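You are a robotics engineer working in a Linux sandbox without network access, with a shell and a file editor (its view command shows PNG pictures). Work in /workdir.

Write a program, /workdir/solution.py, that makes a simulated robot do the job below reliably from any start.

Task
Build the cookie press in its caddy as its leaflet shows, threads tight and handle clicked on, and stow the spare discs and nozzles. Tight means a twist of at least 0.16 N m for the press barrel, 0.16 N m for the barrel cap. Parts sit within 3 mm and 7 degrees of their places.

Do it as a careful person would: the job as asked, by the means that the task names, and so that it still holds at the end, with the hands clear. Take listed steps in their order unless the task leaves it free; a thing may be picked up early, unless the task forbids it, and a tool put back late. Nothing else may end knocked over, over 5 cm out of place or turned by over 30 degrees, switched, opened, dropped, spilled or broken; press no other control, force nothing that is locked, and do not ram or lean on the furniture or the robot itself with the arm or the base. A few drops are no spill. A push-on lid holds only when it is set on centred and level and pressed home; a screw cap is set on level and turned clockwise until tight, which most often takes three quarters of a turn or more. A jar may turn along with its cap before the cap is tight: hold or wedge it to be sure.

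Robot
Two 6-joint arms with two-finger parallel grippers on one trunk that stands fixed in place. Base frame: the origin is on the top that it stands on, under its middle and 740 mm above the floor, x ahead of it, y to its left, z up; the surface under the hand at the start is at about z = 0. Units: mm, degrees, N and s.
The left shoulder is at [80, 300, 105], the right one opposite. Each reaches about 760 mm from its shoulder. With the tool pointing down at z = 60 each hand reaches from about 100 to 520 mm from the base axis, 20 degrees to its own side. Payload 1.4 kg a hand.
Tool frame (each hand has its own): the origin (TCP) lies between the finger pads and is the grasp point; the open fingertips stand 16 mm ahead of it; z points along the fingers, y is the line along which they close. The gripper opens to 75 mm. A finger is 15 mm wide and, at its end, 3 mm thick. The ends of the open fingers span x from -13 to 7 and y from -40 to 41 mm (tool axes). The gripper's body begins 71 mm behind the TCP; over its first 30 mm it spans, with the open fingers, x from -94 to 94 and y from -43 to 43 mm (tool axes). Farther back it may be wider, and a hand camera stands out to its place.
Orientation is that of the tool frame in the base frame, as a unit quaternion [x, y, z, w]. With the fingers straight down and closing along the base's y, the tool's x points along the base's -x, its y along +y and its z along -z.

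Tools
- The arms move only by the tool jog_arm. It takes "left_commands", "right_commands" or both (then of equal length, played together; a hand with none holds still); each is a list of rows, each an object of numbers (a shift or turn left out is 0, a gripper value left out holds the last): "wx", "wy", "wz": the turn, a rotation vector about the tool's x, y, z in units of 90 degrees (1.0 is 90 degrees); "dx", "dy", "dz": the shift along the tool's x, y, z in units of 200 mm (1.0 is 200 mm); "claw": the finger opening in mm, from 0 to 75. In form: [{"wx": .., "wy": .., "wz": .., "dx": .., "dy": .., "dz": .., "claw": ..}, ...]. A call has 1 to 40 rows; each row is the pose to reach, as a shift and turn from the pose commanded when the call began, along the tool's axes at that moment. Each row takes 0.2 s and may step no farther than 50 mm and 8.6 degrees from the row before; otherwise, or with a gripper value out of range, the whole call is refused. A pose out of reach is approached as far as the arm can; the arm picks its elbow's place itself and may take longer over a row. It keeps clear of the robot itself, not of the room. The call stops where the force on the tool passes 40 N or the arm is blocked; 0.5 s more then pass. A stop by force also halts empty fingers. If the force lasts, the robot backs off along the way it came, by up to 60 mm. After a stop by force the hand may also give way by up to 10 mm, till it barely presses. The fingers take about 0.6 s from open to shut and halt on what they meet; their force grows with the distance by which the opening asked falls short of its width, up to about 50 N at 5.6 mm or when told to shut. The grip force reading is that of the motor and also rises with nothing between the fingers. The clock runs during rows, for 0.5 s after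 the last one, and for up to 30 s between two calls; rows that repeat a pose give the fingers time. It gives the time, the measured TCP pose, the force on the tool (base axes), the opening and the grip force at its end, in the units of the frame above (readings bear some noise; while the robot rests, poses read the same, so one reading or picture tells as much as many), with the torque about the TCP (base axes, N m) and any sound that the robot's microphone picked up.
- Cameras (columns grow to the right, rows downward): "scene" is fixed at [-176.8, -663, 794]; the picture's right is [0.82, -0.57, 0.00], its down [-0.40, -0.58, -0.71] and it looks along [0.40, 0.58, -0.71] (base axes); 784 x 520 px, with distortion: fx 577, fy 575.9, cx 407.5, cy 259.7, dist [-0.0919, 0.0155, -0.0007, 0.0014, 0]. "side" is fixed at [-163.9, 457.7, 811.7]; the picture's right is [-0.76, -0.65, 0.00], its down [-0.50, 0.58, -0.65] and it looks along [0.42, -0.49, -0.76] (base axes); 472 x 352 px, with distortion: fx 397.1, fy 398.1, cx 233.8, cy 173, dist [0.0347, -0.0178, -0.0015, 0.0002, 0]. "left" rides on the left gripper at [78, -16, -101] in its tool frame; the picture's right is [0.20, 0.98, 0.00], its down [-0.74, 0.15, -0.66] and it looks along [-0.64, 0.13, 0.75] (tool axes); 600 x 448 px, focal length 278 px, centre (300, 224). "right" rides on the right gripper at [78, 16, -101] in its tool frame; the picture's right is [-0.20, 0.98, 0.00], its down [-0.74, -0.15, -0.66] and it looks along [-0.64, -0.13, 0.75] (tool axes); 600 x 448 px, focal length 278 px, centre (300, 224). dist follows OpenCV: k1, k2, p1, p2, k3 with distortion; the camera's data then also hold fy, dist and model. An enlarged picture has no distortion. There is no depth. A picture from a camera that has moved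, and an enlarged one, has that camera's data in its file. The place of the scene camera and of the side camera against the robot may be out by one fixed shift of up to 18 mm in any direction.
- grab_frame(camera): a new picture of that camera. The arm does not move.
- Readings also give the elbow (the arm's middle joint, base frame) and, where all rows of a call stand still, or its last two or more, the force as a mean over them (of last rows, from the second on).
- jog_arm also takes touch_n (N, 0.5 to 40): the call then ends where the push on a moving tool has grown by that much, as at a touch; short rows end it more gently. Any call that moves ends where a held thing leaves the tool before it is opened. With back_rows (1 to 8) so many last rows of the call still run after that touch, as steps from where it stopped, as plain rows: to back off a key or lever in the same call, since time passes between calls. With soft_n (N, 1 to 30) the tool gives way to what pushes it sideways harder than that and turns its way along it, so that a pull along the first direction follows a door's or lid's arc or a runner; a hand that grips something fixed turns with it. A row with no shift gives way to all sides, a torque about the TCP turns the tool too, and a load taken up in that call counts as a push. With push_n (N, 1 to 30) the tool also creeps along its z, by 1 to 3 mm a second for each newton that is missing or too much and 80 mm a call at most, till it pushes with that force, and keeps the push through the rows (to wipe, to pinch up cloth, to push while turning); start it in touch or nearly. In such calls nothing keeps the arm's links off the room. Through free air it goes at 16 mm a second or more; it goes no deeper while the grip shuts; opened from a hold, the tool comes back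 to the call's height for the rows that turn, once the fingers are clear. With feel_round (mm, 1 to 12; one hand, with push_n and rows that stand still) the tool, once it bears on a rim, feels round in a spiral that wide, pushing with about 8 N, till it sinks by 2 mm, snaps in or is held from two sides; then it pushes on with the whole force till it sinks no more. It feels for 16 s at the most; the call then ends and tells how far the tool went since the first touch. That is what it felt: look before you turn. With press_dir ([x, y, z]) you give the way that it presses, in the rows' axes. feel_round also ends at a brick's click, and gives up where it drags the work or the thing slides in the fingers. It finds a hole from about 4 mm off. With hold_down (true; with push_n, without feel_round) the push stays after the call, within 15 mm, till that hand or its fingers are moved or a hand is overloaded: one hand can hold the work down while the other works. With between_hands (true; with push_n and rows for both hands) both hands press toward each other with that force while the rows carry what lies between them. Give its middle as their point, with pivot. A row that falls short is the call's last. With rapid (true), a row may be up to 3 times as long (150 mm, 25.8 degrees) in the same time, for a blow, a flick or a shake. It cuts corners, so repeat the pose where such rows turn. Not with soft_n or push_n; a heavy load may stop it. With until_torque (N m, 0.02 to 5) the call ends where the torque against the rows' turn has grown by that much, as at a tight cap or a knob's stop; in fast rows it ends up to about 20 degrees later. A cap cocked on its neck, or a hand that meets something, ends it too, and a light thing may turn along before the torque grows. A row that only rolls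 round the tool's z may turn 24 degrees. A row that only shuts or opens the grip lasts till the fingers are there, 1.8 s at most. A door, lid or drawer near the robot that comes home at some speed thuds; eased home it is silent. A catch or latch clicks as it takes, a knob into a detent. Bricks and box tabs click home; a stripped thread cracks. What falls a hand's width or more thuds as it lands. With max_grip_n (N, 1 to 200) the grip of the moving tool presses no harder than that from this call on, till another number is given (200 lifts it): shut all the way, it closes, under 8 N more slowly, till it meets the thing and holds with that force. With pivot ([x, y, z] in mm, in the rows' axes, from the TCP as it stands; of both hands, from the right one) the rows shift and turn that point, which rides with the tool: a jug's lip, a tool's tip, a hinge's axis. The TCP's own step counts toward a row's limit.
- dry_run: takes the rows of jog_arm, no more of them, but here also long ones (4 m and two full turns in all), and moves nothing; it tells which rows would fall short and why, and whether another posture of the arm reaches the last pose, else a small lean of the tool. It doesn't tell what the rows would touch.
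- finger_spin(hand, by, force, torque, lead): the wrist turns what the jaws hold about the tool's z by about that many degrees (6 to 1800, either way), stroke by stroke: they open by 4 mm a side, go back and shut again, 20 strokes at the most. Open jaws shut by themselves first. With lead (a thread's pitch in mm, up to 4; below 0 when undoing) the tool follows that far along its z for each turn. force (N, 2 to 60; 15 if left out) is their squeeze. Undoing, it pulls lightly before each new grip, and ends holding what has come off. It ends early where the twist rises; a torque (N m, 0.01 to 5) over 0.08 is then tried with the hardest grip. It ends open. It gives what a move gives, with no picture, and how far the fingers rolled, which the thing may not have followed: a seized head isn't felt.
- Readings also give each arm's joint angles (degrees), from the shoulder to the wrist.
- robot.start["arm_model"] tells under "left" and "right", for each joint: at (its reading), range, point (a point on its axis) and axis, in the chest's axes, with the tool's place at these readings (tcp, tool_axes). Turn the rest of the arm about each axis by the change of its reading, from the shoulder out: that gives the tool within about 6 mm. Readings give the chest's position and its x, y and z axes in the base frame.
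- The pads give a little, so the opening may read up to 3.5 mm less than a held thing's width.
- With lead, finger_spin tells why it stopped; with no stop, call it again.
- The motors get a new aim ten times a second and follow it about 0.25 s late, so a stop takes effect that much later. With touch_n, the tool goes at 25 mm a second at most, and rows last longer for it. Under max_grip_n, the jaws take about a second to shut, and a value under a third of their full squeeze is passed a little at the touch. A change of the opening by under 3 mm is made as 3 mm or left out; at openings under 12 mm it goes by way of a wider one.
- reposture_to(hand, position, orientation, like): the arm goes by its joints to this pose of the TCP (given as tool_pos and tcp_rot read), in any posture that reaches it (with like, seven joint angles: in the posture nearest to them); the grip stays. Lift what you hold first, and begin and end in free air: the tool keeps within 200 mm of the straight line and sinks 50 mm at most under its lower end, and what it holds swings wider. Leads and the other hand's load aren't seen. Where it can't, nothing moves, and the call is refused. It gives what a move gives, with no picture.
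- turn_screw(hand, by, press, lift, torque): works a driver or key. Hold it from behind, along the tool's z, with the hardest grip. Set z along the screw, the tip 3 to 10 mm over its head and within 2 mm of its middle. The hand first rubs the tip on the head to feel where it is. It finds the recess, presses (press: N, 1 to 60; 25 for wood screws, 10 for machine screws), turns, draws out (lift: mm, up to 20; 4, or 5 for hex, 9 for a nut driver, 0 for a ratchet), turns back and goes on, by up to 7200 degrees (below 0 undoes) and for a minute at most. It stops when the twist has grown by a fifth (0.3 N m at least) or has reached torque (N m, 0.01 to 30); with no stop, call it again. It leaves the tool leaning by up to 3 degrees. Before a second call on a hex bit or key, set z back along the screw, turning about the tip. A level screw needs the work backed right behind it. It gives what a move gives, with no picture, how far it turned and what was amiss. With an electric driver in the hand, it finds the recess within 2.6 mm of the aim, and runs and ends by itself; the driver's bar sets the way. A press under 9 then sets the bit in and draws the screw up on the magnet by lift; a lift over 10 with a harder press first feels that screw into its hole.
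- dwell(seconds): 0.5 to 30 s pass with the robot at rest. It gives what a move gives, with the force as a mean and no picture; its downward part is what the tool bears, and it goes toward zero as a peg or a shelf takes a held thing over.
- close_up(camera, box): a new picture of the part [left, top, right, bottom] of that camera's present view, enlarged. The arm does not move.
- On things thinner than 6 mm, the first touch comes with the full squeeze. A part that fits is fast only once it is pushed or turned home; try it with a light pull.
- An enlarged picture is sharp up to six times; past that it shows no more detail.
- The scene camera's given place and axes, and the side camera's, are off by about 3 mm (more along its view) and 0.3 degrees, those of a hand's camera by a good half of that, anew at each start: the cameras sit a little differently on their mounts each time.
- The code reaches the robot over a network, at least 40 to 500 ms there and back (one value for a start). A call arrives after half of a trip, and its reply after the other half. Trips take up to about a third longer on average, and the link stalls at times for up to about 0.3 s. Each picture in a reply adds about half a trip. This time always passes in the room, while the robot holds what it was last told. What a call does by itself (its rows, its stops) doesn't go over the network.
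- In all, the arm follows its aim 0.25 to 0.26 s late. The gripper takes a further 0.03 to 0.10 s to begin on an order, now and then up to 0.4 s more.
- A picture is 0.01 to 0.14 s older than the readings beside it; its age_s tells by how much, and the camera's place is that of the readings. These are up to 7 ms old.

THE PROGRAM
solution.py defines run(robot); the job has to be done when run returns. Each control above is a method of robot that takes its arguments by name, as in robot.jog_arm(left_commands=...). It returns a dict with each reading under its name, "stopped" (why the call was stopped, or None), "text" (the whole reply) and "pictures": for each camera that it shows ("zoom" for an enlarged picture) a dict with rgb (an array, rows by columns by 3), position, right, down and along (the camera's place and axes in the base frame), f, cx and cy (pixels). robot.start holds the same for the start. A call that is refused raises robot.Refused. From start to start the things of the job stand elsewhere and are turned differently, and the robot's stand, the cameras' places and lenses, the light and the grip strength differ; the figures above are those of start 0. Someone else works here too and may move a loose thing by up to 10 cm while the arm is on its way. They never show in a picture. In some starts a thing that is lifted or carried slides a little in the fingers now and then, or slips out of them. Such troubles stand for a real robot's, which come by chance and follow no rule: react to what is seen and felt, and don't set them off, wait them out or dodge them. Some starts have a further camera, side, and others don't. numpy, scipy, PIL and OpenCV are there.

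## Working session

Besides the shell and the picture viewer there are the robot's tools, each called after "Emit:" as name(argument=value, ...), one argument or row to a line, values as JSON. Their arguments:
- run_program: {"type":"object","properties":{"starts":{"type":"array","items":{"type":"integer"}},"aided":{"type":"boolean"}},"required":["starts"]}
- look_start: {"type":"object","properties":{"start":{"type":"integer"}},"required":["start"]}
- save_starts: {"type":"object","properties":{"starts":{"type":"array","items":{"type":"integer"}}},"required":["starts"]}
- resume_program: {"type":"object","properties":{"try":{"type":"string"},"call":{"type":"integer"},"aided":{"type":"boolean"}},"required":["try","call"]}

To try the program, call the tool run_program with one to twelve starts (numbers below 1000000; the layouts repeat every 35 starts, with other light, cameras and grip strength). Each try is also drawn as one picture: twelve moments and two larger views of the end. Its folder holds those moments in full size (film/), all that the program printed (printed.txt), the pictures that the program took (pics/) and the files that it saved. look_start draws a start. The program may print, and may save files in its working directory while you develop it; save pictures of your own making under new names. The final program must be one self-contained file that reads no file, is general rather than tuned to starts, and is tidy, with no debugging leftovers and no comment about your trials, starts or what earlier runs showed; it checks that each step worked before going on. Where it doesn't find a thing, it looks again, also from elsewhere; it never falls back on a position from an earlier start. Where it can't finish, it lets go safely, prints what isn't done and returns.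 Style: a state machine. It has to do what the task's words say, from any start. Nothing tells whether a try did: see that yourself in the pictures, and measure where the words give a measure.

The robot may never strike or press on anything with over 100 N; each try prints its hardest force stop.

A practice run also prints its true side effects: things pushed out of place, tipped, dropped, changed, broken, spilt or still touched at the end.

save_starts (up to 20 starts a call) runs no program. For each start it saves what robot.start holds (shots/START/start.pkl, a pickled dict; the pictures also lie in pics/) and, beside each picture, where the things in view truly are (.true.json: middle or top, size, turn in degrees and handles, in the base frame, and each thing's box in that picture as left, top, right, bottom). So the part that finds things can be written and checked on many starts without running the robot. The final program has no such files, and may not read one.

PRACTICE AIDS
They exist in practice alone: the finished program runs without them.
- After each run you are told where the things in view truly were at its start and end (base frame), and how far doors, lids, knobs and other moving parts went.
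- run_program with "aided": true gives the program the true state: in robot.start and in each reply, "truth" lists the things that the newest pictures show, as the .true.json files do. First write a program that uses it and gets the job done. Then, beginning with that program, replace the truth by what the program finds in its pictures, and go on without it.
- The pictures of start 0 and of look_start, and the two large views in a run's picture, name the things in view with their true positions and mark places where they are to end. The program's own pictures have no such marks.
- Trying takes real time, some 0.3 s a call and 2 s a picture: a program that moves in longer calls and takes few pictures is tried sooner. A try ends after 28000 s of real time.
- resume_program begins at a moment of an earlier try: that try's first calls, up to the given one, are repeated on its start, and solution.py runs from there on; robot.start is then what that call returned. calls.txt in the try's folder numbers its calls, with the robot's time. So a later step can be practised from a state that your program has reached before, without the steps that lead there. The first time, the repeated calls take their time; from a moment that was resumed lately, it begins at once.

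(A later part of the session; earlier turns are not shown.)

```bash
cd /workdir; sed -n 1,340p src/h_job.py
```

```text
# ---------------------------------------------------------------- the job

class Step:
    """A part and its seat in the caddy's frame.

    The part first meets its mate mouth mm above the place where it comes to rest, and the
    finish, if there is one, takes it another sink mm down to the seat.
    """

    def __init__(self, name, seat, mouth, leans, finish=None, sink=0.0):
        self.name, self.seat, self.mouth, self.leans, self.finish, self.sink = name, seat, mouth, leans, finish, sink
        self.stowing = name == 'nozzle' or name in SLOTS
        self.play = 1.5 if finish == 'drop' else 2.8
        self.lift = sink + mouth + 20
        self.out_of_sight = mouth > 100  # too long for the camera of the hand that holds it
        self.part, self.setbacks, self.misses, self.turned = None, 0, 0, 0.0
        self.loose = self.sought = False

    def awkwardness(self, world, arm, thing, tool, grip):
        """What the finish adds to the cost of holding the part at its seat like that."""
        if self.finish == 'screw':
            low, high = swing_range(world, arm, thing, tool, (tool @ invert(grip.pose))[:3, 3], loose_opening(grip))
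            return 1500 / (high - low) if high - low >= 35 else np.inf
        if self.finish == 'press':
            return 3 * max(16 + arm.solve(tool)[3] - JOINT_HIGH[3], 0)
        return 0.0


class Swing:
    """The arc on which a hand screws a part on, and how many strokes running have met the torque."""

    def __init__(self, tool, centre, low, high):
        self.tool, self.centre, self.low, self.high, self.stops = tool, centre, low, high, 0

    def angle(self, tool):
        return twist_between(self.tool, tool)[5]

    def path(self, start, end, pace, rise):
        angles = np.linspace(start, end, 2 + int(abs(end - start) / pace))[1:]
        return swung(raised(self.tool, rise), self.centre, angles)


def leaflet_steps():
    return [
        *(Step(paint, shift(*at, 34) @ turn(X, 90), 14, (90, 90)) for paint, at in SLOTS.items()),
        *(Step('nozzle', shift(*at, DECK), 14, (-30, 50)) for at in PEGS),
        Step('ring', shift(z=DECK), 9, (-30, 50)),
        Step('red', shift(z=41), 5, (-30, 40), 'drop'),
        Step('barrel', shift(z=33), 4, (-15, 30), 'screw', 5.5),
        Step('plunger', shift(z=43), 115, (0, 60)),
        Step('cap', shift(z=146), 51, (0, 50), 'screw', 6.0),
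        Step('handle', shift(z=191.3), 11, (0, 50), 'press', 1.2),
    ]


class Job:
    """The state machine: each state is a method that returns the next state, or None at the end.

    First   wake > find_caddy > calibrate > take_stock
    A part  choose > vet > approach > grasp > bring (> witness) > insert > release > check
    Thread  insert > fasten > start_screwing > stroke > swing_back > stroke ... > check
    Handle  insert > fasten > press > check
    Regrip  bring > set_down > choose

    A state that finds that something did not work raises a Setback, which leads to recover
    and from there to a new try. A step with too many setbacks is given up.
    """

    SETBACKS_PER_STEP = 18
    MOST_STATES = 1200
    TIGHT_TORQUE = 0.35

    def __init__(self, robot):
        self.robot = robot
        self.arms = [Arm(robot, 'left', 1), Arm(robot, 'right', -1)]
        names = ['caddy', 'drainer', 'cap', 'ring', 'handle', 'barrel', 'plunger', *['nozzle'] * 4, *DRAINER_PLACES]
        self.world = World(self.arms, [Thing(name) for name in names])
        self.caddy, drainer = self.world.things[:2]
        for paint, place in DRAINER_PLACES.items():
            self.world.named(paint)[0].put(place, drainer)
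        self.survey, self.calibration = Survey(self.world), Calibration(self.arms, self.caddy)
        self.steps = leaflet_steps()
        self.step, self.arm = self.steps[0], self.arms[0]
        self.thing = self.plan = self.place = self.site = self.tool = self.swing = None
        self.resume = self.wake

    def run(self, state):
        """Goes from state to state, and however that ends leaves the hands empty and clear."""
        troubles = (Setback, self.robot.Refused, ValueError, IndexError, TypeError)
        for _ in range(self.MOST_STATES):
            trace('state', self, state)
            try:
                state = state()
            except troubles as trouble:
                print(f'Setback: {trouble}')
                trace('trouble', trouble)
                self.step.setbacks += 1
                if isinstance(trouble, NoWay):
                    self.world.daring = min(self.world.daring + 3, 12)
                state = self.recover if self.step.setbacks < 1.5 * self.SETBACKS_PER_STEP else None
            if state is None:
                break
        for last_act in (self.lay_down, self.park):
            try:
                last_act()
            except troubles as trouble:
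                print(f'Setback: {trouble}')

    # ---- getting to know the table

    def wake(self):
        """Lifts both arms off the table."""
        for arm in self.arms:
            arm.get_in_step()
            lifted = np.r_[arm.aim[0], max(arm.aim[1] - 32, REST[1]), arm.aim[2:]]
            arm.follow([lifted, np.r_[arm.aim[0], REST[1:]], REST])
        self.resume = self.find_caddy
        return self.find_caddy

    def find_caddy(self):
        ahead = self.survey.nearness([[290, y] for y in range(-300, 1, 50)], 300)
        self.survey.search([self.caddy], ahead, 8, UNCALIBRATED)
        self.survey.views = []
        if not self.caddy.known:
            raise Setback('the caddy is not to be seen')
        self.calibration.forget_caddy()
        return self.calibrate

    def calibrate(self):
        """Learns each arm's errors by looking at the caddy from several postures."""
        caddy = self.caddy
        for arm in sorted(self.arms, key=lambda arm: -arm.side * caddy.middle[Y]):
            good = 0
            for _ in range(8):
                deck = carry(caddy.pose, grid(np.linspace(-140, 140, 6), [-45, 45], [DECK]))
                if good == 5 or not self.survey.lookouts[arm].face(deck):
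                    break
                reach, turns = (50, range(-8, 9, 2)) if good < 2 else (15, (0,))
                view = arm.look(box_corners(caddy.shape, caddy.pose, reach))
                fit = relocate(caddy.shape, caddy.pose, view, [arm.fingers()], reach, turns, UNCALIBRATED)
                trace('calibrate', caddy, view, caddy.shape, fit)
                good += fit.match > 0.5 and self.calibration.update(arm, view, fit)
            if good < 2 and arm.side * caddy.middle[Y] > -200:
                caddy.put(None)
                raise Setback('the caddy is not where it was seen')
        self.resume = self.take_stock
        return self.take_stock

    def take_stock(self):
        """Finds the parts and charts what else stands near them."""
        things = self.world.things
        around = np.exp(-((Survey.PLACES[:, Y] - self.caddy.middle[Y]) / 560) ** 4)
        self.survey.search([thing for thing in things if thing.local is None], around, 14)
        self.survey.chart([thing.middle for thing in things if thing.known], 5)
        self.resume = self.choose
        return self.choose

    def seek(self):
        """Looks for what is missing, first where it was last seen."""
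        missing = [thing for thing in self.world.things if thing.local is None]
        last = [thing.last_seen for thing in missing if thing.last_seen is not None]
        needed = [self.caddy] + [thing.root for thing in self.world.named(self.step.name)]
        if last:
            self.survey.search(missing, self.survey.nearness(last, 130), 4)
        if not all(thing.known for thing in needed):
            self.survey.search(missing, self.survey.nearness([thing.middle for thing in self.world.things
                                                              if thing.known] + last, 300), 8)
        if not all(thing.known for thing in needed):
            self.step.setbacks += 2
        for thing in missing:
            if thing.local is None:
                thing.put(*thing.last_place or [None])
        self.survey.chart()
        return self.choose

    # ---- taking a part

    def choose(self):
        """Picks the next step of the leaflet and plans the next move of its part."""
        if self.arm.load:
            return self.replan if self.caddy.known or self.step.setbacks >= self.SETBACKS_PER_STEP else self.seek
        left = [step for step in self.steps if not step.part
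                and not (step.stowing and step.setbacks >= self.SETBACKS_PER_STEP)]
        if not left or left[0].setbacks >= self.SETBACKS_PER_STEP:
            return None
        if left[0] is not self.step:
            self.world.daring = 0.0
            for arm in self.arms:
                arm.troubles, arm.barred = [], []
        self.step = step = left[0]
        placed = [other.part for other in self.steps]
        things = [thing for thing in self.world.named(step.name) if thing not in placed and thing.known]
        if not things or not self.caddy.known or any(thing.stray for thing in self.world.things):
            return self.seek
        goal = self.caddy.pose @ step.seat
        for thing in sorted(things, key=lambda thing: (thing.setbacks // 4, length((thing.pose - goal)[:3, 3]))):
            self.thing = thing
            if thing.local is step.seat and not step.loose:
                return self.check
            self.plan = plan_transfer(self.world, thing, step, goal)
            if self.plan:
                self.arm = self.plan.arm
                return self.vet
        return self.review

    def vet(self):
        """Close to its own body the robot holds a hand back, so it is asked before the hand sets out."""
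        arm, plan = self.arm, self.plan
        for stance in (plan.source, plan.target):
            for angles in arm.solve(raised(stance.place @ plan.grip.pose, stance.rise * np.array([0, 0.65, 1]))):
                if not arm.may_reach(angles, wide_opening(plan.grip)):
                    arm.barred.append(angles)
                    self.step.setbacks += 0.1
                    return self.choose
        return self.approach

    def review(self):
        """No way was found: looks anew at the part and at what stands round it."""
        thing = self.thing
        arm = max(self.arms, key=lambda arm: arm.side * thing.middle[Y])
        corners = box_corners(thing.shape, thing.pose, 30)
        if not thing.base and self.survey.lookouts[arm].face(corners):
            view = arm.look(corners, 4)
            fit = relocate(thing.shape, thing.pose, view, self.world.scene([thing]), 25, (-6, 0, 6))
            trace('approach', thing, view, thing.shape, fit)
            if not thing.shown_by(fit, thing.pose):
                thing.lose()
                raise Setback(f'the {thing.name} part is not where it was')
            thing.put(levelled(fit.pose, thing.pose))
        self.survey.chart([thing.middle, (self.caddy.pose @ self.step.seat)[:3, 3]], 3)
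        raise NoWay(f'there is no way to take the {thing.name} part to its place')

    def refit(self, base, arm, view, without=()):
        """Where a tray and its load are in the arm's view, or in a wider one; else the tray is given up for lost."""
        shape = self.world.whole(base, without)
        scene = self.world.scene([base]) + [(thing.shape, thing.pose) for thing in without]
        for wider in (False, True):
            view = arm.look(box_corners(shape, base.pose, 10)) if wider else view
            fit = relocate(shape, base.pose, view, scene, 14, (-3, 0, 3), (4, 4, 2, 0.6, 0.6, 1.5))
            trace('refit', base, view, shape, fit)
            if base.shown_by(fit, base.pose):
                base.put(levelled(fit.pose, base.pose))
                return fit.pose
        base.lose()
        raise Setback(f'the {base.name} is not where it was')

    def approach(self):
        """Hovers over the part and sees where exactly it is."""
        arm, thing, grip, source = self.arm, self.thing, self.plan.grip, self.plan.source
        self.world.travel(arm, arm.solve(raised(source.place @ grip.pose, source.rise)), wide_opening(grip))
        view = arm.look(box_corners(thing.shape, source.place, 40 if thing.base else 22), 4)
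        guess = source.place
        if thing.base:
            guess = invert(thing.base.pose) @ guess
            self.site = self.refit(thing.base, arm, view)
            guess = self.site @ guess
            fit = align(thing.shape, guess, [view], self.world.scene([thing]), guess, (1, 1, 0.7, 1, 1, 1))
        else:
            fit = relocate(thing.shape, guess, view, self.world.scene([thing]), 20, (-6, 0, 6))
        trace('approach', thing, view, thing.shape, fit)
        if not thing.shown_by(fit, guess):
            thing.lose()
            raise Setback(f'the {thing.name} part is not where it was')
        self.place = thing.unspun(fit.pose, source.place)
        if not thing.base:
            thing.put(levelled(self.place @ invert(source.place) @ thing.pose, thing.pose), seer=arm)
        moved = twist_between(source.place, self.place)
        if max(length(moved[:3]), length(moved[3:])) > 9:
            self.step.setbacks += 0.5
            return self.choose
        on_ring = thing.base is self.caddy and self.step.finish == 'drop'
        return self.push_home if on_ring else self.grasp

    def push_home(self):
        """Feels for the top of a disc that lies askew on the ring, then pushes it into its recess by the rim."""
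        arm, seat = self.arm, self.site @ self.step.seat
        tool, off = self.place @ self.plan.grip.pose, (self.place - seat)[:3, 3]
        self.tool = shift(*self.place[:3, 3] + [0, 0, 2] - carry(tool, [[0, 0, 16]])[0]) @ tool
        arm.set_jaws(0)
        arm.settle(raised(self.tool, 10))
        arm.glide(raised(self.tool, -5), 5)
        trace('down', self, 'felt')
        level, outward = raised(self.tool, max(self.height() - 1, -off[Z])), unit(off * [1, 1, 0])
        tip = np.abs(outward @ tool[:3, :2]) @ [6.8, 1.8]
        start, end = (shift(*outward * (radius + tip)) @ level for radius in (25, 16.5 - off @ outward))
        arm.glide(raised(level, 9))
        arm.glide(raised(start, 9))
        arm.settle(start, 5, weights=(0.4, 0.4, 1.5, 0.5, 0.5, 0.5))
        trace('down', self, 'start')
        arm.glide(end, 1.5)
        trace('down', self, 'end')
        arm.glide(raised(start, 9), 5)
        arm.glide(raised(self.tool, self.plan.source.rise))
        arm.set_jaws(loose_opening(self.plan.grip))
        self.thing.put(self.step.seat, self.caddy)
        return self.check

    def holding(self):
        """Whether the fingers stand as far apart as the part is wide."""
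        width = self.plan.grip.width
        return max(width - 5, 0.8) < self.arm.opening < width + 2.5

    def grasp(self):
        """Goes down round the part, shuts the fingers and lifts it."""
        arm, thing, grip, rise = self.arm, self.thing, self.plan.grip, self.plan.source.rise
        self.tool = self.place @ grip.pose
        arm.settle(raised(self.tool, 0.8 * rise), within=1.5)
        arm.settle(raised(self.tool, 14))
        arm.settle(self.tool, 7)
        if length(twist_between(self.tool, arm.tool())[:3]) > 3.5 + min(thing.setbacks, 2):
            raise Setback(f'the fingers did not get round the {thing.name} part')
        arm.set_jaws(0, 6)
        trace('grasp', self)
        if not self.holding():
            arm.set_jaws(wide_opening(grip))
            if thing.base is self.caddy and not self.step.loose:
                thing.put(self.step.seat, self.caddy)
            elif self.step.setbacks > 1:
                thing.lose()
            raise Setback(f'the {thing.name} part was not gripped')
        if self.step.loose and thing.local is self.step.seat:
            self.site = self.place
            return self.fasten
        planned = invert(grip.pose)
        thing.put(nudge(planned, twist_between(planned, invert(arm.tool()) @ self.place) * [1, 0, 1, 0, 1, 0]), arm)
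        arm.load, thing.handled = thing, True
        arm.glide(raised(self.tool, rise), 15)
        return self.bring

    # ---- bringing it to its place

    def replan(self):
        """Plans anew for the grip that the hand now has."""
        thing, step = self.thing, self.step
        if step.setbacks >= self.SETBACKS_PER_STEP:
            return self.abandon
        plan = plan_transfer(self.world, thing, step, self.caddy.pose @ step.seat, self.held())
        if plan is None:
            return self.abandon
        self.plan = plan
```

```bash
cd /workdir; sed -n 340,666p src/h_job.py
```

```text
        self.plan = plan
        return self.bring

    def abandon(self):
        """Chooses any free place on the table for the part in the hand."""
        thing, held = self.thing, self.held()
        for drop in (0, 5, 12, 25):
            for pose in stops_for(self.world, thing, thing.pose):
                found = stances(self.world, self.arm, thing, raised(pose, drop), {0: held}, loose_opening, 40)
                if found:
                    self.plan = self.plan._replace(grip=held, target=found[0], final=False)
                    return self.bring
        raise Setback(f'there is no place to put the {thing.name} part down')

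    def has_slid(self):
        slid = twist_between(self.plan.grip.pose, invert(self.thing.local))
        return max(length(slid[:3]), length(slid[3:])) > 7

    def held(self):
        """The grip that the hand has on its part."""
        grip = self.plan.grip
        if not self.has_slid():
            return grip._replace(cost=0.0)
        pose = invert(self.thing.local)
        lean = np.degrees(np.arctan2(-pose[Z, X], -pose[Z, Z])) if grip.width > 5 else grip.lean
        return grip._replace(pose=pose, lean=lean)

    def see_grip(self, views, leeway=(2.5, 0.7, 2.5, 0.7, 2.5, 0.7)):
        """Measures how the part sits between the fingers; tells whether the views showed that."""
        thing, tool, scene = self.thing, self.arm.tool(), self.world.scene([self.thing])
        fit = align(thing.shape, thing.pose, views, scene, thing.pose, leeway, tool[:3, :3])
        trace('in hand', thing, views[-1], thing.shape, fit, scene=scene)
        slid = slid_fit(thing.shape, thing.pose, tool @ shift(z=PAD), views, scene, leeway)
        if slid.match > max(fit.match + 0.11, 0.63):
            fit = slid
            trace('slid', thing, views[0], thing.shape, slid, scene=scene)
        tilted = angle_between(fit.pose[:3, Z], thing.pose[:3, Z]) > 4
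        seen = thing.shown_by(fit, thing.pose) and (fit.match > 0.45 or not tilted)
        if seen and fit.match > 0.35:
            thing.put(invert(tool) @ thing.unspun(fit.pose, thing.pose), self.arm)
        return seen

    def bring(self):
        """Carries the part over its place and looks at both."""
        arm, thing, plan, step = self.arm, self.thing, self.plan, self.step
        self.world.travel(arm, arm.solve(raised(plan.target.place @ plan.grip.pose, plan.target.rise)))
        if not self.holding():
            raise Setback(f'the {thing.name} part has left the hand')
        corners = box_corners(thing.shape, thing.pose, 12)
        if plan.final:
            self.site, self.place = self.caddy.pose, invert(self.caddy.pose) @ plan.target.place
            if step.out_of_sight:
                return self.witness
            view = arm.look(np.vstack([corners, self.around_seat()]))
            self.site = self.refit(self.caddy, arm, view)
            if not self.see_grip([view]) or (step.misses and not self.has_slid()):
                return self.witness
        else:
            self.see_grip([arm.look(corners)])
        return self.replan if self.has_slid() else self.insert if plan.final else self.set_down

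    def witness(self):
        """The other hand looks from two sides at how the part hangs over its mate."""
        helper = next(arm for arm in self.arms if arm is not self.arm)
        mouth = raised(self.site @ self.step.seat, self.step.sink + self.step.mouth)[:3, 3]
        points, views = mouth + grid([-40, 40], [-40, 40], [-35, 55]), []
        for _ in range(2):
            if self.survey.lookouts[helper].face(points, [self.site[:3, Z]] + [view.eye - mouth for view in views]):
                views.append(helper.look(points))
                views[-1].move(self.site @ invert(self.refit(self.caddy, helper, views[-1])))
                self.caddy.put(self.site)
        self.world.travel(helper, REST)
        seen = bool(views) and self.see_grip(views, (4, 4, 3, 1.5, 2.5, 1.5))
        if not seen and self.step.misses > 1 and self.step.name not in DRAINER_PLACES:
            return self.abandon
        return self.replan if self.has_slid() else self.insert

    def around_seat(self):
        """Points round the part's seat, down to the deck, for a camera to take in."""
        seat = self.step.seat[:3, 3]
        return carry(self.caddy.pose, grid(seat[X] + np.array([-55, 55]), seat[Y] + np.array([-55, 55]),
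                                           [DECK, min(seat[Z] + self.step.mouth, 158)]))

    def height(self):
        """How far the hand is above the pose that it works at."""
        return self.arm.tool()[Z, 3] - self.tool[Z, 3]

    def lower(self, height):
        """Lowers the part in stages to that height over its place; tells whether it got there untouched."""
        start = self.height()
        for aim in np.linspace(start, height, 2 + int(abs(start - height) / 16))[1:]:
            self.arm.glide(raised(self.tool, aim), 8)
            if self.height() > aim + 7:
                return False
        self.arm.settle(raised(self.tool, height), within=1.5)
        return True

    def set_down(self):
        """Puts the part on the table, to be taken anew."""
        self.tool = self.plan.target.place @ invert(self.thing.local)
        if self.lower(12):
            self.arm.glide(raised(self.tool, -4), 5)
        self.let_go(self.plan.target.place, None)
        return self.choose

    def let_go(self, local, base):
        arm = self.arm
        arm.glide(raised(self.tool, max(self.height(), 0) - 1.5))
        arm.set_jaws(loose_opening(self.plan.grip))
        arm.load = None
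        self.thing.put(local, base)
        arm.glide(raised(self.tool, self.plan.target.rise), 15)

    def insert(self):
        """Lowers the part into or onto its mate, and feels by the hand's height whether it goes in."""
        arm, thing, step = self.arm, self.thing, self.step
        mouth, step.turned, step.sought, arm.sounds = step.sink + step.mouth, 0.0, False, ''
        self.tool = self.site @ self.place @ invert(thing.local)
        if not self.lower(mouth + 8):
            return self.miss
        if not step.out_of_sight and not step.misses:
            self.site = self.refit(self.caddy, arm, arm.look(self.around_seat()))
        aside = 1.3 * np.sqrt(max(step.misses - 1, 0)) * turn(Z, 137.5 * step.misses)[:3, X]
        self.tool = shift(*aside) @ self.site @ self.place @ invert(thing.local)
        arm.settle(raised(self.tool, mouth + 3), 5)
        for aim in [*np.arange(mouth - 10, step.sink, -13), step.sink - 5]:
            limit = max(aim + 6, step.sink + 4) + 8 * (step.finish == 'drop')
            arm.glide(raised(self.tool, aim), 5 if aim > mouth - 12 else 8)
            trace('down', self, aim)
            for push, radius in ((10, 3.5), (3.5, 5)):
                if self.height() > limit:
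                    self.jiggle(aim, push, radius)
            if self.height() > limit:
                return self.miss
        if step.finish == 'drop':
            arm.settle(raised(self.tool, self.height() + 1.5), 5, within=0.5)
        return self.fasten if step.sink else self.release

    def jiggle(self, aim, push, radius):
        """Stirs a part that has caught on its mate's rim, and makes up for how far the soft joints let it drift."""
        arm, caught = self.arm, self.height()
        arm.stir(raised(self.tool, max(aim - 3, caught - push)), radius)
        arm.glide(raised(self.tool, max(aim - 3, caught - 10)))
        trace('down', self, 'stirred')
        if self.height() > caught - 2:
            arm.goal = arm.solve(shift(*(arm.tool() - self.tool)[:2, 3]) @ arm.tool(arm.goal))

    def miss(self):
        """The part has stopped short. It may have slid in the fingers and be home; else it is lifted off again."""
        arm, thing, step = self.arm, self.thing, self.step
        arm.glide(raised(self.tool, self.height() - 2))
        if step.finish == 'screw':
            self.see_grip([arm.look(box_corners(thing.shape, thing.pose, 30))])
            off = twist_between(self.site @ self.place, thing.pose)
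            if self.has_slid() and length(off[:2]) < 4 and off[Z] < step.sink + 4 and length(off[3:5]) < 4:
                self.tool = raised(arm.tool(), -step.sink)
                return self.fasten
        step.misses += 1
        arm.glide(raised(self.tool, max(self.plan.target.rise, self.height() + 15)), 10)
        raise Setback(f'the {thing.name} part did not go in')

    def fasten(self):
        """From here on the part counts as sitting on its mate, and is not lifted any more."""
        self.arm.load, self.step.loose = None, True
        self.thing.put(self.step.seat, self.caddy)
        return self.press if self.step.finish == 'press' else self.start_screwing

    def start_screwing(self):
        """Works out how far the hand can swing, and bears down on the thread."""
        arm, centre, opening = self.arm, self.site[:3, 3], loose_opening(self.plan.grip)
        self.swing = Swing(self.tool, centre, *swing_range(self.world, arm, self.thing, self.tool, centre, opening))
        arm.send([arm.solve(raised(self.tool, self.thread_left() - 7))] * 2)
        return self.stroke

    def thread_left(self):
        """About how far the part still has to sink."""
        return self.step.sink * max(1 - self.step.turned / 750, 0)

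    def stroke(self):
        """Turns the part clockwise, as far as the wrist goes or until the torque is met."""
        arm, step, swing = self.arm, self.step, self.swing
        start = swing.angle(arm.tool())
        path = swing.path(start, swing.low, 2 if swing.stops else 4, self.thread_left() - 7)
        ran = arm.send(arm.within_limits(arm.solve(path)), until_torque=self.TIGHT_TORQUE)
        turned = start - swing.angle(arm.tool())
        trace('stroke', self, start, start - turned, step.turned)
        if not ran and 'torque' not in str(arm.reading['stopped']):
            raise Setback(f'the {step.name} could not be turned')
        swing.stops = 0 if ran else 1 if turned > 12 else swing.stops + 1
        step.turned += turned
        if step.turned > 2000:
            step.setbacks = self.SETBACKS_PER_STEP
            raise Setback(f'the {step.name} does not get tight')
        return self.swing_back

    def swing_back(self):
        """Lets go and swings back for a new grip. The thread is tight once a fresh stroke met the torque at once."""
        arm, swing, tight = self.arm, self.swing, self.swing.stops > 1
        if not arm.in_step:
            arm.get_in_step()
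        start = swing.angle(arm.tool())
        arm.goal = arm.aim
        arm.glide(swing.path(start, start, 1, self.thread_left())[-1])
        arm.set_jaws(loose_opening(self.plan.grip))
        path = arm.solve(swing.path(start, 0 if tight else swing.high, 6, self.thread_left()))
        if not arm.send(arm.within_limits([*path, path[-1]])):
            raise Setback(f'the hand met something as it swung round the {self.step.name}')
        arm.goal = arm.aim
        if tight:
            self.step.loose = False
            arm.glide(raised(self.tool, self.plan.target.rise), 15)
            return self.check
        arm.set_jaws(0, 6)
        if not self.holding():
            raise Setback(f'the {self.step.name} was not gripped again')
        return self.stroke

    def press(self):
        """Pushes the handle down, harder and harder, until it clicks."""
        arm, step = self.arm, self.step
        touching = arm.solve(raised(self.tool, self.height() - 1))
        for force in range(6, 34, 3):
            if 'snap' in arm.sounds or not arm.send([arm.within_limits(touching + arm.lead_for([0, 0, -force]))] * 4):
                break
            trace('down', self, force)
        step.loose = 'snap' not in arm.sounds
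        if not arm.in_step:
            arm.get_in_step()
        arm.follow([touching])
        self.let_go(step.seat, self.caddy)
        if step.loose:
            raise Setback('the handle did not click')
        return self.check

    def release(self):
        self.let_go(self.step.seat, self.caddy)
        return self.check

    def check(self):
        """Looks whether the part sits where it should, from elsewhere too while there is doubt."""
        arm, thing, step, astray = self.arm, self.thing, self.step, None
        lookout = self.survey.lookouts[arm]
        for look in range(3):
            corners = box_corners(thing.shape, thing.pose, 5)
            points = np.vstack([self.around_seat(), corners])
            if (look or not lookout.faces(points, thing.pose[:3, Z])) and not lookout.face(points, [thing.pose[:3, Z]]):
                break
            view = arm.look(points)
            site = self.refit(self.caddy, arm, view, [thing])
            view.move(self.caddy.pose @ invert(site))
            seat, scene = thing.pose, self.world.scene([thing])
            fit = align(thing.shape, seat, [view], scene, seat, (2, 2, 3, 3, 3, 3))
            if fit.match < 0.6:
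                perched = relocate(thing.shape, raised(seat, 1.5), view, scene, 10, leeway=(4, 4, 1, 3, 3, 3))
                fit = perched if perched.match > fit.match + 0.05 else fit
            trace('check', thing, view, thing.shape, fit, seat=seat)
            if thing.shown_by(fit, seat):
                off = length(np.cross((fit.pose - seat)[:3, 3], unit(seat[:3, 3] - view.eye)))
                if off < step.play and angle_between(fit.pose[:3, Z], seat[:3, Z]) < 2 * step.play:
                    step.part = thing
                    return self.choose
                astray = invert(self.caddy.pose) @ fit.pose
        if astray is not None:
            thing.put(astray, self.caddy)
        elif step.sought:
            print(f'The {thing.name} part went in by feel and lies nowhere else, but is hard to see.')
            step.part = thing
            return self.choose
        else:
            thing.lose()
            step.sought = True
        raise Setback(f'the {thing.name} part is not in its place')

    # ---- trouble and the end

    def recover(self):
        """Notes whether the hand still holds its part, and gets it clear."""
        for arm in self.arms:
            if not arm.in_step:
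                arm.get_in_step()
        arm = self.arm
        arm.troubles = arm.troubles[-8:] + [arm.angles]
        if self.thing:
            self.thing.setbacks += 1
        if arm.load and not self.holding():
            arm.load.lose()
            arm.load = None
        if self.plan and not arm.load and 0.8 < arm.opening < loose_opening(self.plan.grip) - 3:
            arm.set_jaws(loose_opening(self.plan.grip))
        for rise in (50, 30, 15):
            tool = arm.tool()
            if tool[Z, 3] < 200 and joint_room(arm.solve(raised(tool, rise))) > 1:
                arm.goal = arm.aim
                try:
                    arm.glide(raised(tool, rise))
                    break
                except Setback:
                    arm.get_in_step()
        return self.resume

    def lay_down(self):
        """Lowers a part that is still in the hand until it touches, and lets go of it."""
        arm, thing = self.arm, self.arm.load
        if thing:
            arm.get_in_step()
            tool, drop = arm.tool(), carry(thing.pose, thing.kind.skin)[:, Z].min()
            path = arm.solve(raised(tool, -np.arange(0, max(drop, 0) + 5, 5)))
            arm.send(path[joint_room(path) > 0], touch_n=6)
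            arm.get_in_step()
            arm.set_jaws(loose_opening(self.plan.grip))
            thing.put(thing.pose)
            arm.load = None
            arm.glide(tool)

    def park(self):
        for arm in self.arms:
            self.world.travel(arm, REST)

    def report(self):
        undone = [step.name for step in self.steps if not step.part]
        print('Not done: ' + ', '.join(undone) if undone else 'The press is built and the spare parts are stowed.')


def run(robot):
    job = Job(robot)
    job.run(job.wake)
    job.report()
```

```bash
cd /workdir; cat src/e_world.py
```

```text
# ---------------------------------------------------------------- things, grips and room to move

Kind = namedtuple('Kind', 'shape skin least_match sure_match grips spins rests falls')
Grip = namedtuple('Grip', 'pose width lean cost')

PAD = 10.0
FLIP = turn(X, 180)
ANY_SPIN = np.arange(0, 360, 5.0)
LEANS = (0, 10, 20, 30, 40, 50, 60, 70, -15, -30, -45, -60)
LYING_LEANS = (90, 110, -90)


def side_grips(width, floors, cost=0.0, leans=LEANS):
    """Grips across a thing's axis, leaning off it, whose fingertips stay above one of the floors."""
    grips = []
    for rank, floor in enumerate(floors):
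        for lean in leans:
            height = floor + (16 - PAD) * np.cos(np.radians(lean)) + 7 * abs(np.sin(np.radians(lean)))
            leaning = 0.25 * min(abs(lean), 60) + 0.3 * np.clip(max(-lean, lean - 40), 0, 30)
            grips.append(Grip(shift(z=height) @ turn(Y, 180 - lean) @ shift(z=-PAD), width, lean,
                              cost + 6 * rank + leaning))
    return grips


def make_kind(shape, matches, grips=(), spins=ANY_SPIN, rests=(np.eye(4),), falls=()):
    """matches tells how well the edges must fit where the thing is expected, and how well anywhere else.

    rests are the poses in which it is put on a table, and falls those that it takes only by mishap.
    """
    skin = [polygon(radius, z, 10) for _, _, middle, _, _, half, radius in shape.blocks
            for z in np.linspace(middle - half, middle + half, 2 + int(half / 8))]
    return Kind(shape, np.vstack(skin), *matches, list(grips), spins, list(rests), list(falls))


def disc_kind(paint):
    by_faces = [Grip(turn(X, 90) @ shift(z=-out), 4.0, 90, cost) for out, cost in ((18, 0.0), (22, 6.0))]
    return make_kind(disc_shape(paint), (0.4 if paint == 'red' else 0.3, 0.52),
                     by_faces + side_grips(40, [-3.5, -0.8], 30), rests=[shift(z=2)])


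def ring_kind():
    by_flats = [(30, grip) for grip in side_grips(52, [11.5])]
    by_neck = [(spin, grip) for spin in range(0, 60, 15) for grip in side_grips(47, [21.5], 25, (0, -15, -30))]
    grips = [grip._replace(pose=turn(Z, spin) @ grip.pose) for spin, grip in by_flats + by_neck]
    return make_kind(ring_shape(), (0.35, 0.48), grips, np.arange(0, 360, 60.0))


KINDS = {
    'caddy': make_kind(caddy_shape(), (0.38, 0.6), spins=[0]),
    'drainer': make_kind(drainer_shape(), (0.34, 0.57), spins=[0]),
    'nozzle': make_kind(nozzle_shape(), (0.5, 0.6), side_grips(22, [3.5])),
    'ring': ring_kind(),
    'barrel': make_kind(barrel_shape(), (0.55, 0.62), side_grips(43, [65, 85, 45])
                        + side_grips(43, [50], leans=LYING_LEANS), rests=[np.eye(4), shift(z=27.5) @ turn(Y, 93)]),
    'plunger': make_kind(plunger_shape(), (0.45, 0.64), side_grips(10, [122, 132, 100, 60])
                         + side_grips(10, [45], 20, LYING_LEANS), falls=shift(z=17) @ turn(Y, [94.4, 89])),
    'cap': make_kind(cap_shape(), (0.42, 0.56), side_grips(53, [4])),
    'handle': make_kind(handle_shape(), (0.36, 0.52), side_grips(36, [13])),
    **{paint: disc_kind(paint) for paint in ('red', *SLOTS)},
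}


class Thing:
    """A part of the job. It stands on the table, rides on another thing, is in a hand or is missing."""

    def __init__(self, name):
        self.name, self.kind, self.shape = name, KINDS[name], KINDS[name].shape
        self.base = self.local = self.last_seen = self.last_place = None
        self.seer = None  # the arm whose own camera has just placed it
        self.stray, self.handled, self.setbacks = False, False, 0

    @property
    def pose(self):
        if isinstance(self.base, Arm):
            return self.base.tool() @ self.local
        return self.local if self.base is None else self.base.pose @ self.local

    @property
    def middle(self):
        return carry(self.pose, [self.shape.middle])[0]

    @property
    def root(self):
        return self.base if isinstance(self.base, Thing) else self

    @property
    def known(self):
        return self.root.local is not None

    @property
    def standing(self):
        return self.known and not isinstance(self.base, Arm)

    def shown_by(self, fit, expected):
        """Whether a fit is good enough to be this thing; the farther from its expected pose, the better it must be."""
        distance = length((fit.pose - expected)[:3, 3])
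        return fit.match > self.kind.least_match + np.clip(0.015 * (distance - 4), 0, 0.12)

    def unspun(self, pose, like):
        """The pose without any turn about the thing's own axis that can't be seen."""
        return pose @ turn(Z, heading((invert(pose) @ like)[:3, X])) if len(self.kind.spins) > 6 else pose

    def put(self, local, base=None, seer=None):
        self.base, self.local, self.stray, self.seer = base, local, False, seer

    def lose(self):
        """The thing has gone astray: it is somewhere near, and has to be looked for."""
        if self.known:
            self.last_seen, self.last_place = self.middle, (self.local, self.base) if self.standing else None
            self.base, self.local, self.stray = None, None, True


def box_corners(shape, pose, margin=0.0):
    return carry(pose, grid(*zip(shape.low - margin, shape.high + margin)))


def behind_backdrop(points):
    """Whether points lie behind the slanted plane along which leaflets lean at the back of the table."""
    return points[..., X] > 505 + 0.5 * points[..., Z]


class Furniture:
    """Whatever stands about besides the job's things, as distances in a grid of cells."""

    CELL = 10.0
    CORNER = np.array([-400.0, -1100.0, 0.0])
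    CELLS = (125, 220, 70)

    def __init__(self):
        places = self.CORNER + self.CELL * np.moveaxis(np.indices(self.CELLS), 0, -1)
        x, y, z = np.moveaxis(places, -1, 0)
        feet = (z < 5) & (np.abs(x - 60) < 35) & (np.abs(np.abs(y) - 300) < 100)
        self.fixed = (mast_gap(places) < 0) | feet | (x > 690)
        self.doubtful = ((z < 195) | (behind_backdrop(places) & (z < 295))) & (x > -60) & ~self.fixed
        self.doubtful &= np.hypot(x - 60, np.abs(y) - 300) > 115
        self.places = places[self.doubtful].astype(np.float32)
        self.seen_through = np.zeros(len(self.places), bool)
        self.votes = np.zeros(len(self.places), np.int8)
        self.build([])

    def carve(self, view):
        """Notes the cells through which the view sees the bare table or something that is known."""
        pixels = view.project(self.places)
        shown = view.shows(pixels) & (length(self.places - view.eye) < 650)
        cluttered, known = view.pick(closed(view.strange, 18), pixels), view.pick(view.known, pixels)
        ends = view.eye + (self.places - view.eye) * (view.eye[Z] / np.maximum(view.eye[Z] - self.places[:, Z:], 1))
        harmless = known | (behind_backdrop(ends) & ~behind_backdrop(self.places))
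        self.seen_through |= shown & ~cluttered & ~known
        self.votes += shown * np.where(harmless, 1, -1).astype(np.int8)

    def build(self, known):
        """Keeps what no view has cleared, as far as it could stand on the table beside the known shapes."""
        low = np.flatnonzero(self.places[:, Z] < 15)
        for shape, pose in known:
            self.seen_through[low[shape.distance(carry(invert(pose), self.places[low])) < 32]] = True
        taken = np.zeros(self.CELLS, bool)
        taken[self.doubtful] = ~self.seen_through & (self.votes <= 0)
        for level in range(1, 31):
            below = taken[..., level - 1]
            taken[..., level] &= ndimage.binary_dilation(below, np.ones((3, 3))) if level % 2 else below
        taken[..., 0] = False
        taken[..., 8:22] |= taken[..., 6:20]
        self.field = (ndimage.distance_transform_edt(~(taken | self.fixed)) * self.CELL).astype(np.float32)

    def doubts(self):
        """A sample of the places that count as taken only because no view has cleared them."""
        return self.CORNER + 2 * self.CELL * np.argwhere((self.doubtful & (self.field == 0))[::2, ::2, ::2])

    def distance(self, points):
        cells = np.moveaxis((points - self.CORNER) / self.CELL, -1, 0)
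        return ndimage.map_coordinates(self.field, cells, order=1, mode='nearest')


class NoWay(Setback):
    """No free way was found, and the arm has not moved."""


class World:
    """What is known of the table, and the ways that one arm can take over it while the other keeps still."""

    JOINT_LEVERS = np.array([5, 5, 4, 3, 3, 1.5])
    WAY_MARGIN = 14.0

    def __init__(self, arms, things):
        self.arms, self.things = arms, things
        self.furniture = Furniture()
        self.daring = 0.0  # how much of the margins is given up, when no other way is found
        self.random = np.random.default_rng(0)

    def named(self, name):
        return [thing for thing in self.things if thing.name == name]

    def riders(self, base):
        return [thing for thing in self.things if thing.base is base]

    def whole(self, base, without=()):
        """One shape for a thing and all that rides on it."""
        shape = Shape()
        shape.include(base.shape, np.eye(4))
        for rider in self.riders(base):
            if rider not in without:
                shape.include(rider.shape, rider.local)
        return shape

    def shapes(self, without=()):
        return [(thing.shape, thing.pose) for thing in self.things
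                if thing.known and thing not in without and thing.root not in without]

    def scene(self, without=()):
        """The shapes that may be in the way of a camera."""
        return self.shapes(without) + [arm.fingers() for arm in self.arms]

    def obstacles(self, without=()):
        """The things that stand about, and the room within which a stray one may be."""
        shapes = [(thing.shape, thing.pose) for thing in self.things if thing.standing and thing not in without]
        for thing in self.things:
            if thing.stray:
                room = Shape()
                room.enclose(grid([-130, 130], [-130, 130], [0, self.whole(thing).high[Z]]))
                room.block(0, room.high[Z], 130)
                shapes.append((room, shift(*thing.last_seen[:2])))
        return shapes

    def ground(self, spots):
        """The height of what a loose thing would rest on at these spots."""
        heights = np.zeros(len(spots))
        for name, top in (('caddy', DECK), ('drainer', 6.0)):
            for tray in self.named(name):
                if tray.known:
                    heights[(np.abs(carry(invert(tray.pose), spots)) < tray.shape.high)[:, :2].all(1)] = top
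        return heights

    def clearance(self, arm, angles, opening, obstacles):
        """The room of an arm that may come close to the robot's own body."""
        own = arm.own_gap(angles, opening)
        own = np.maximum(own - SURELY_FREE, (own - 3) / 5) + self.daring / 5
        return np.minimum(self.room(arm, angles, opening, obstacles), own)

    def room(self, arm, angles, opening, obstacles, load=NO_LOAD):
        """How much room the arm, and the points that it carries, have beyond their margins."""
        links, moving = arm.links(angles), arm.spheres[:, 0] >= 2
        spheres = np.concatenate([arm.body(links, opening)[:, moving], carry(links[:, 5], load)], 1)
        size = np.r_[arm.spheres[moving, 4:6] @ [1, 1 - self.daring / 24], np.full(len(load), 2)]
        gaps = [spheres[..., Z] - size, self.furniture.distance(spheres) - size - 8 + self.daring]
        for other in self.arms:
            if other is not arm:
                big = other.spheres[:, 4] > 10
                theirs = other.body(other.links(other.angles if other.load else REST), 75)[big]
                apart = length(spheres[:, size > 9, None] - theirs)
                gaps.append(apart - size[size > 9, None] - other.spheres[big, 4] - 35)
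        room = np.min([gap.reshape(len(angles), -1).min(1) for gap in gaps], 0)
        for shape, pose in obstacles:
            local = carry(invert(pose), spheres)
            rows, columns = np.nonzero(((local > shape.low - size[:, None] - 30)
                                        & (local < shape.high + size[:, None] + 30)).all(-1))
            np.minimum.at(room, rows, shape.distance(local[rows, columns]) - size[columns])
        return np.minimum(room, 30)

    def route(self, arm, start, goal, opening):
        """Corners of a free way between two sets of joint angles, or None."""
        obstacles = self.obstacles() + [(other.load.shape, other.load.pose) for other in self.arms
                                        if other.load and other is not arm]
        load = carry(arm.load.local, arm.load.kind.skin) if arm.load else NO_LOAD
        ends, widening = np.array([start, goal]), np.array([0.15, 0.05]) / (1 + self.daring / 5)

        def gaps(angles):
            return np.c_[self.room(arm, angles, opening, obstacles, load),
                         arm.own_gap(angles, opening, load) - SURELY_FREE]

        def free(angles, at_ends=gaps(ends)):
            from_ends = length((angles[:, None] - ends) * self.JOINT_LEVERS)
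            need = np.minimum((at_ends - 1.5 + from_ends[..., None] * widening).min(1), self.WAY_MARGIN)
            return (gaps(angles) >= need).all(1) & (joint_room(angles) >= 0)

        above = arm.solve(shift(z=[40, 90, 150]) @ arm.tool(ends)[:, None])
        lifted = ends[:, None] + grid([0], [-6, -14, -25, -40], [0, -10], [0], [0], [0])
        nodes = [*above[joint_room(above) > 0], *lifted.reshape(-1, 6), *(np.r_[end[0], REST[1:]] for end in ends)]
        scatter = self.random.normal([0, -14, -5, 0, 0, 0], [15, 14, 14, 10, 12, 25], (160, 6))
        scatter *= self.random.choice([0.4, 1, 1, 1.6], (160, 1))
        nodes = np.vstack([nodes, np.repeat(ends, 80, 0) + scatter])
        nodes = np.vstack([ends, nodes[free(nodes)]])
        spans = length((nodes[:, None] - nodes) * self.JOINT_LEVERS)
        costs, checked = spans + 40, set()
        for _ in range(250):
            before = dijkstra(costs, indices=1, return_predecessors=True)[1]
            way = [0]
            while way[-1] > 1 or len(way) == 1:
                way.append(before[way[-1]])
            if way[-1] < 0:
                return None
            for a, b in zip(way, way[1:]):
                if (a, b) not in checked and not free(np.linspace(nodes[a], nodes[b], 2 + int(spans[a, b] / 10))).all():
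                    costs[a, b] = costs[b, a] = np.inf
                    break
                checked |= {(a, b), (b, a)}
            else:
                return nodes[way[1:]]
        return None

    def travel(self, arm, goal, opening=None):
        """Takes the arm to these joint angles on a free way, after the other arm has gone to rest."""
        for other in self.arms:
            if other is not arm and not other.load and np.abs(other.angles - REST).max() > 5 and goal is not REST:
                self.travel(other, REST)
        if not arm.in_step:
            arm.get_in_step()
        widest = max(opening or 0, arm.opening)
        for stops in ([goal], [REST, goal], [goal]):
            legs = [self.route(arm, start, end, widest) for start, end in zip([arm.angles, *stops], stops)]
            if all(leg is not None for leg in legs):
                return arm.follow(np.vstack(legs), opening)
        arm.troubles.append(goal)
        raise NoWay(f'the {arm.name} arm has no free way')
```

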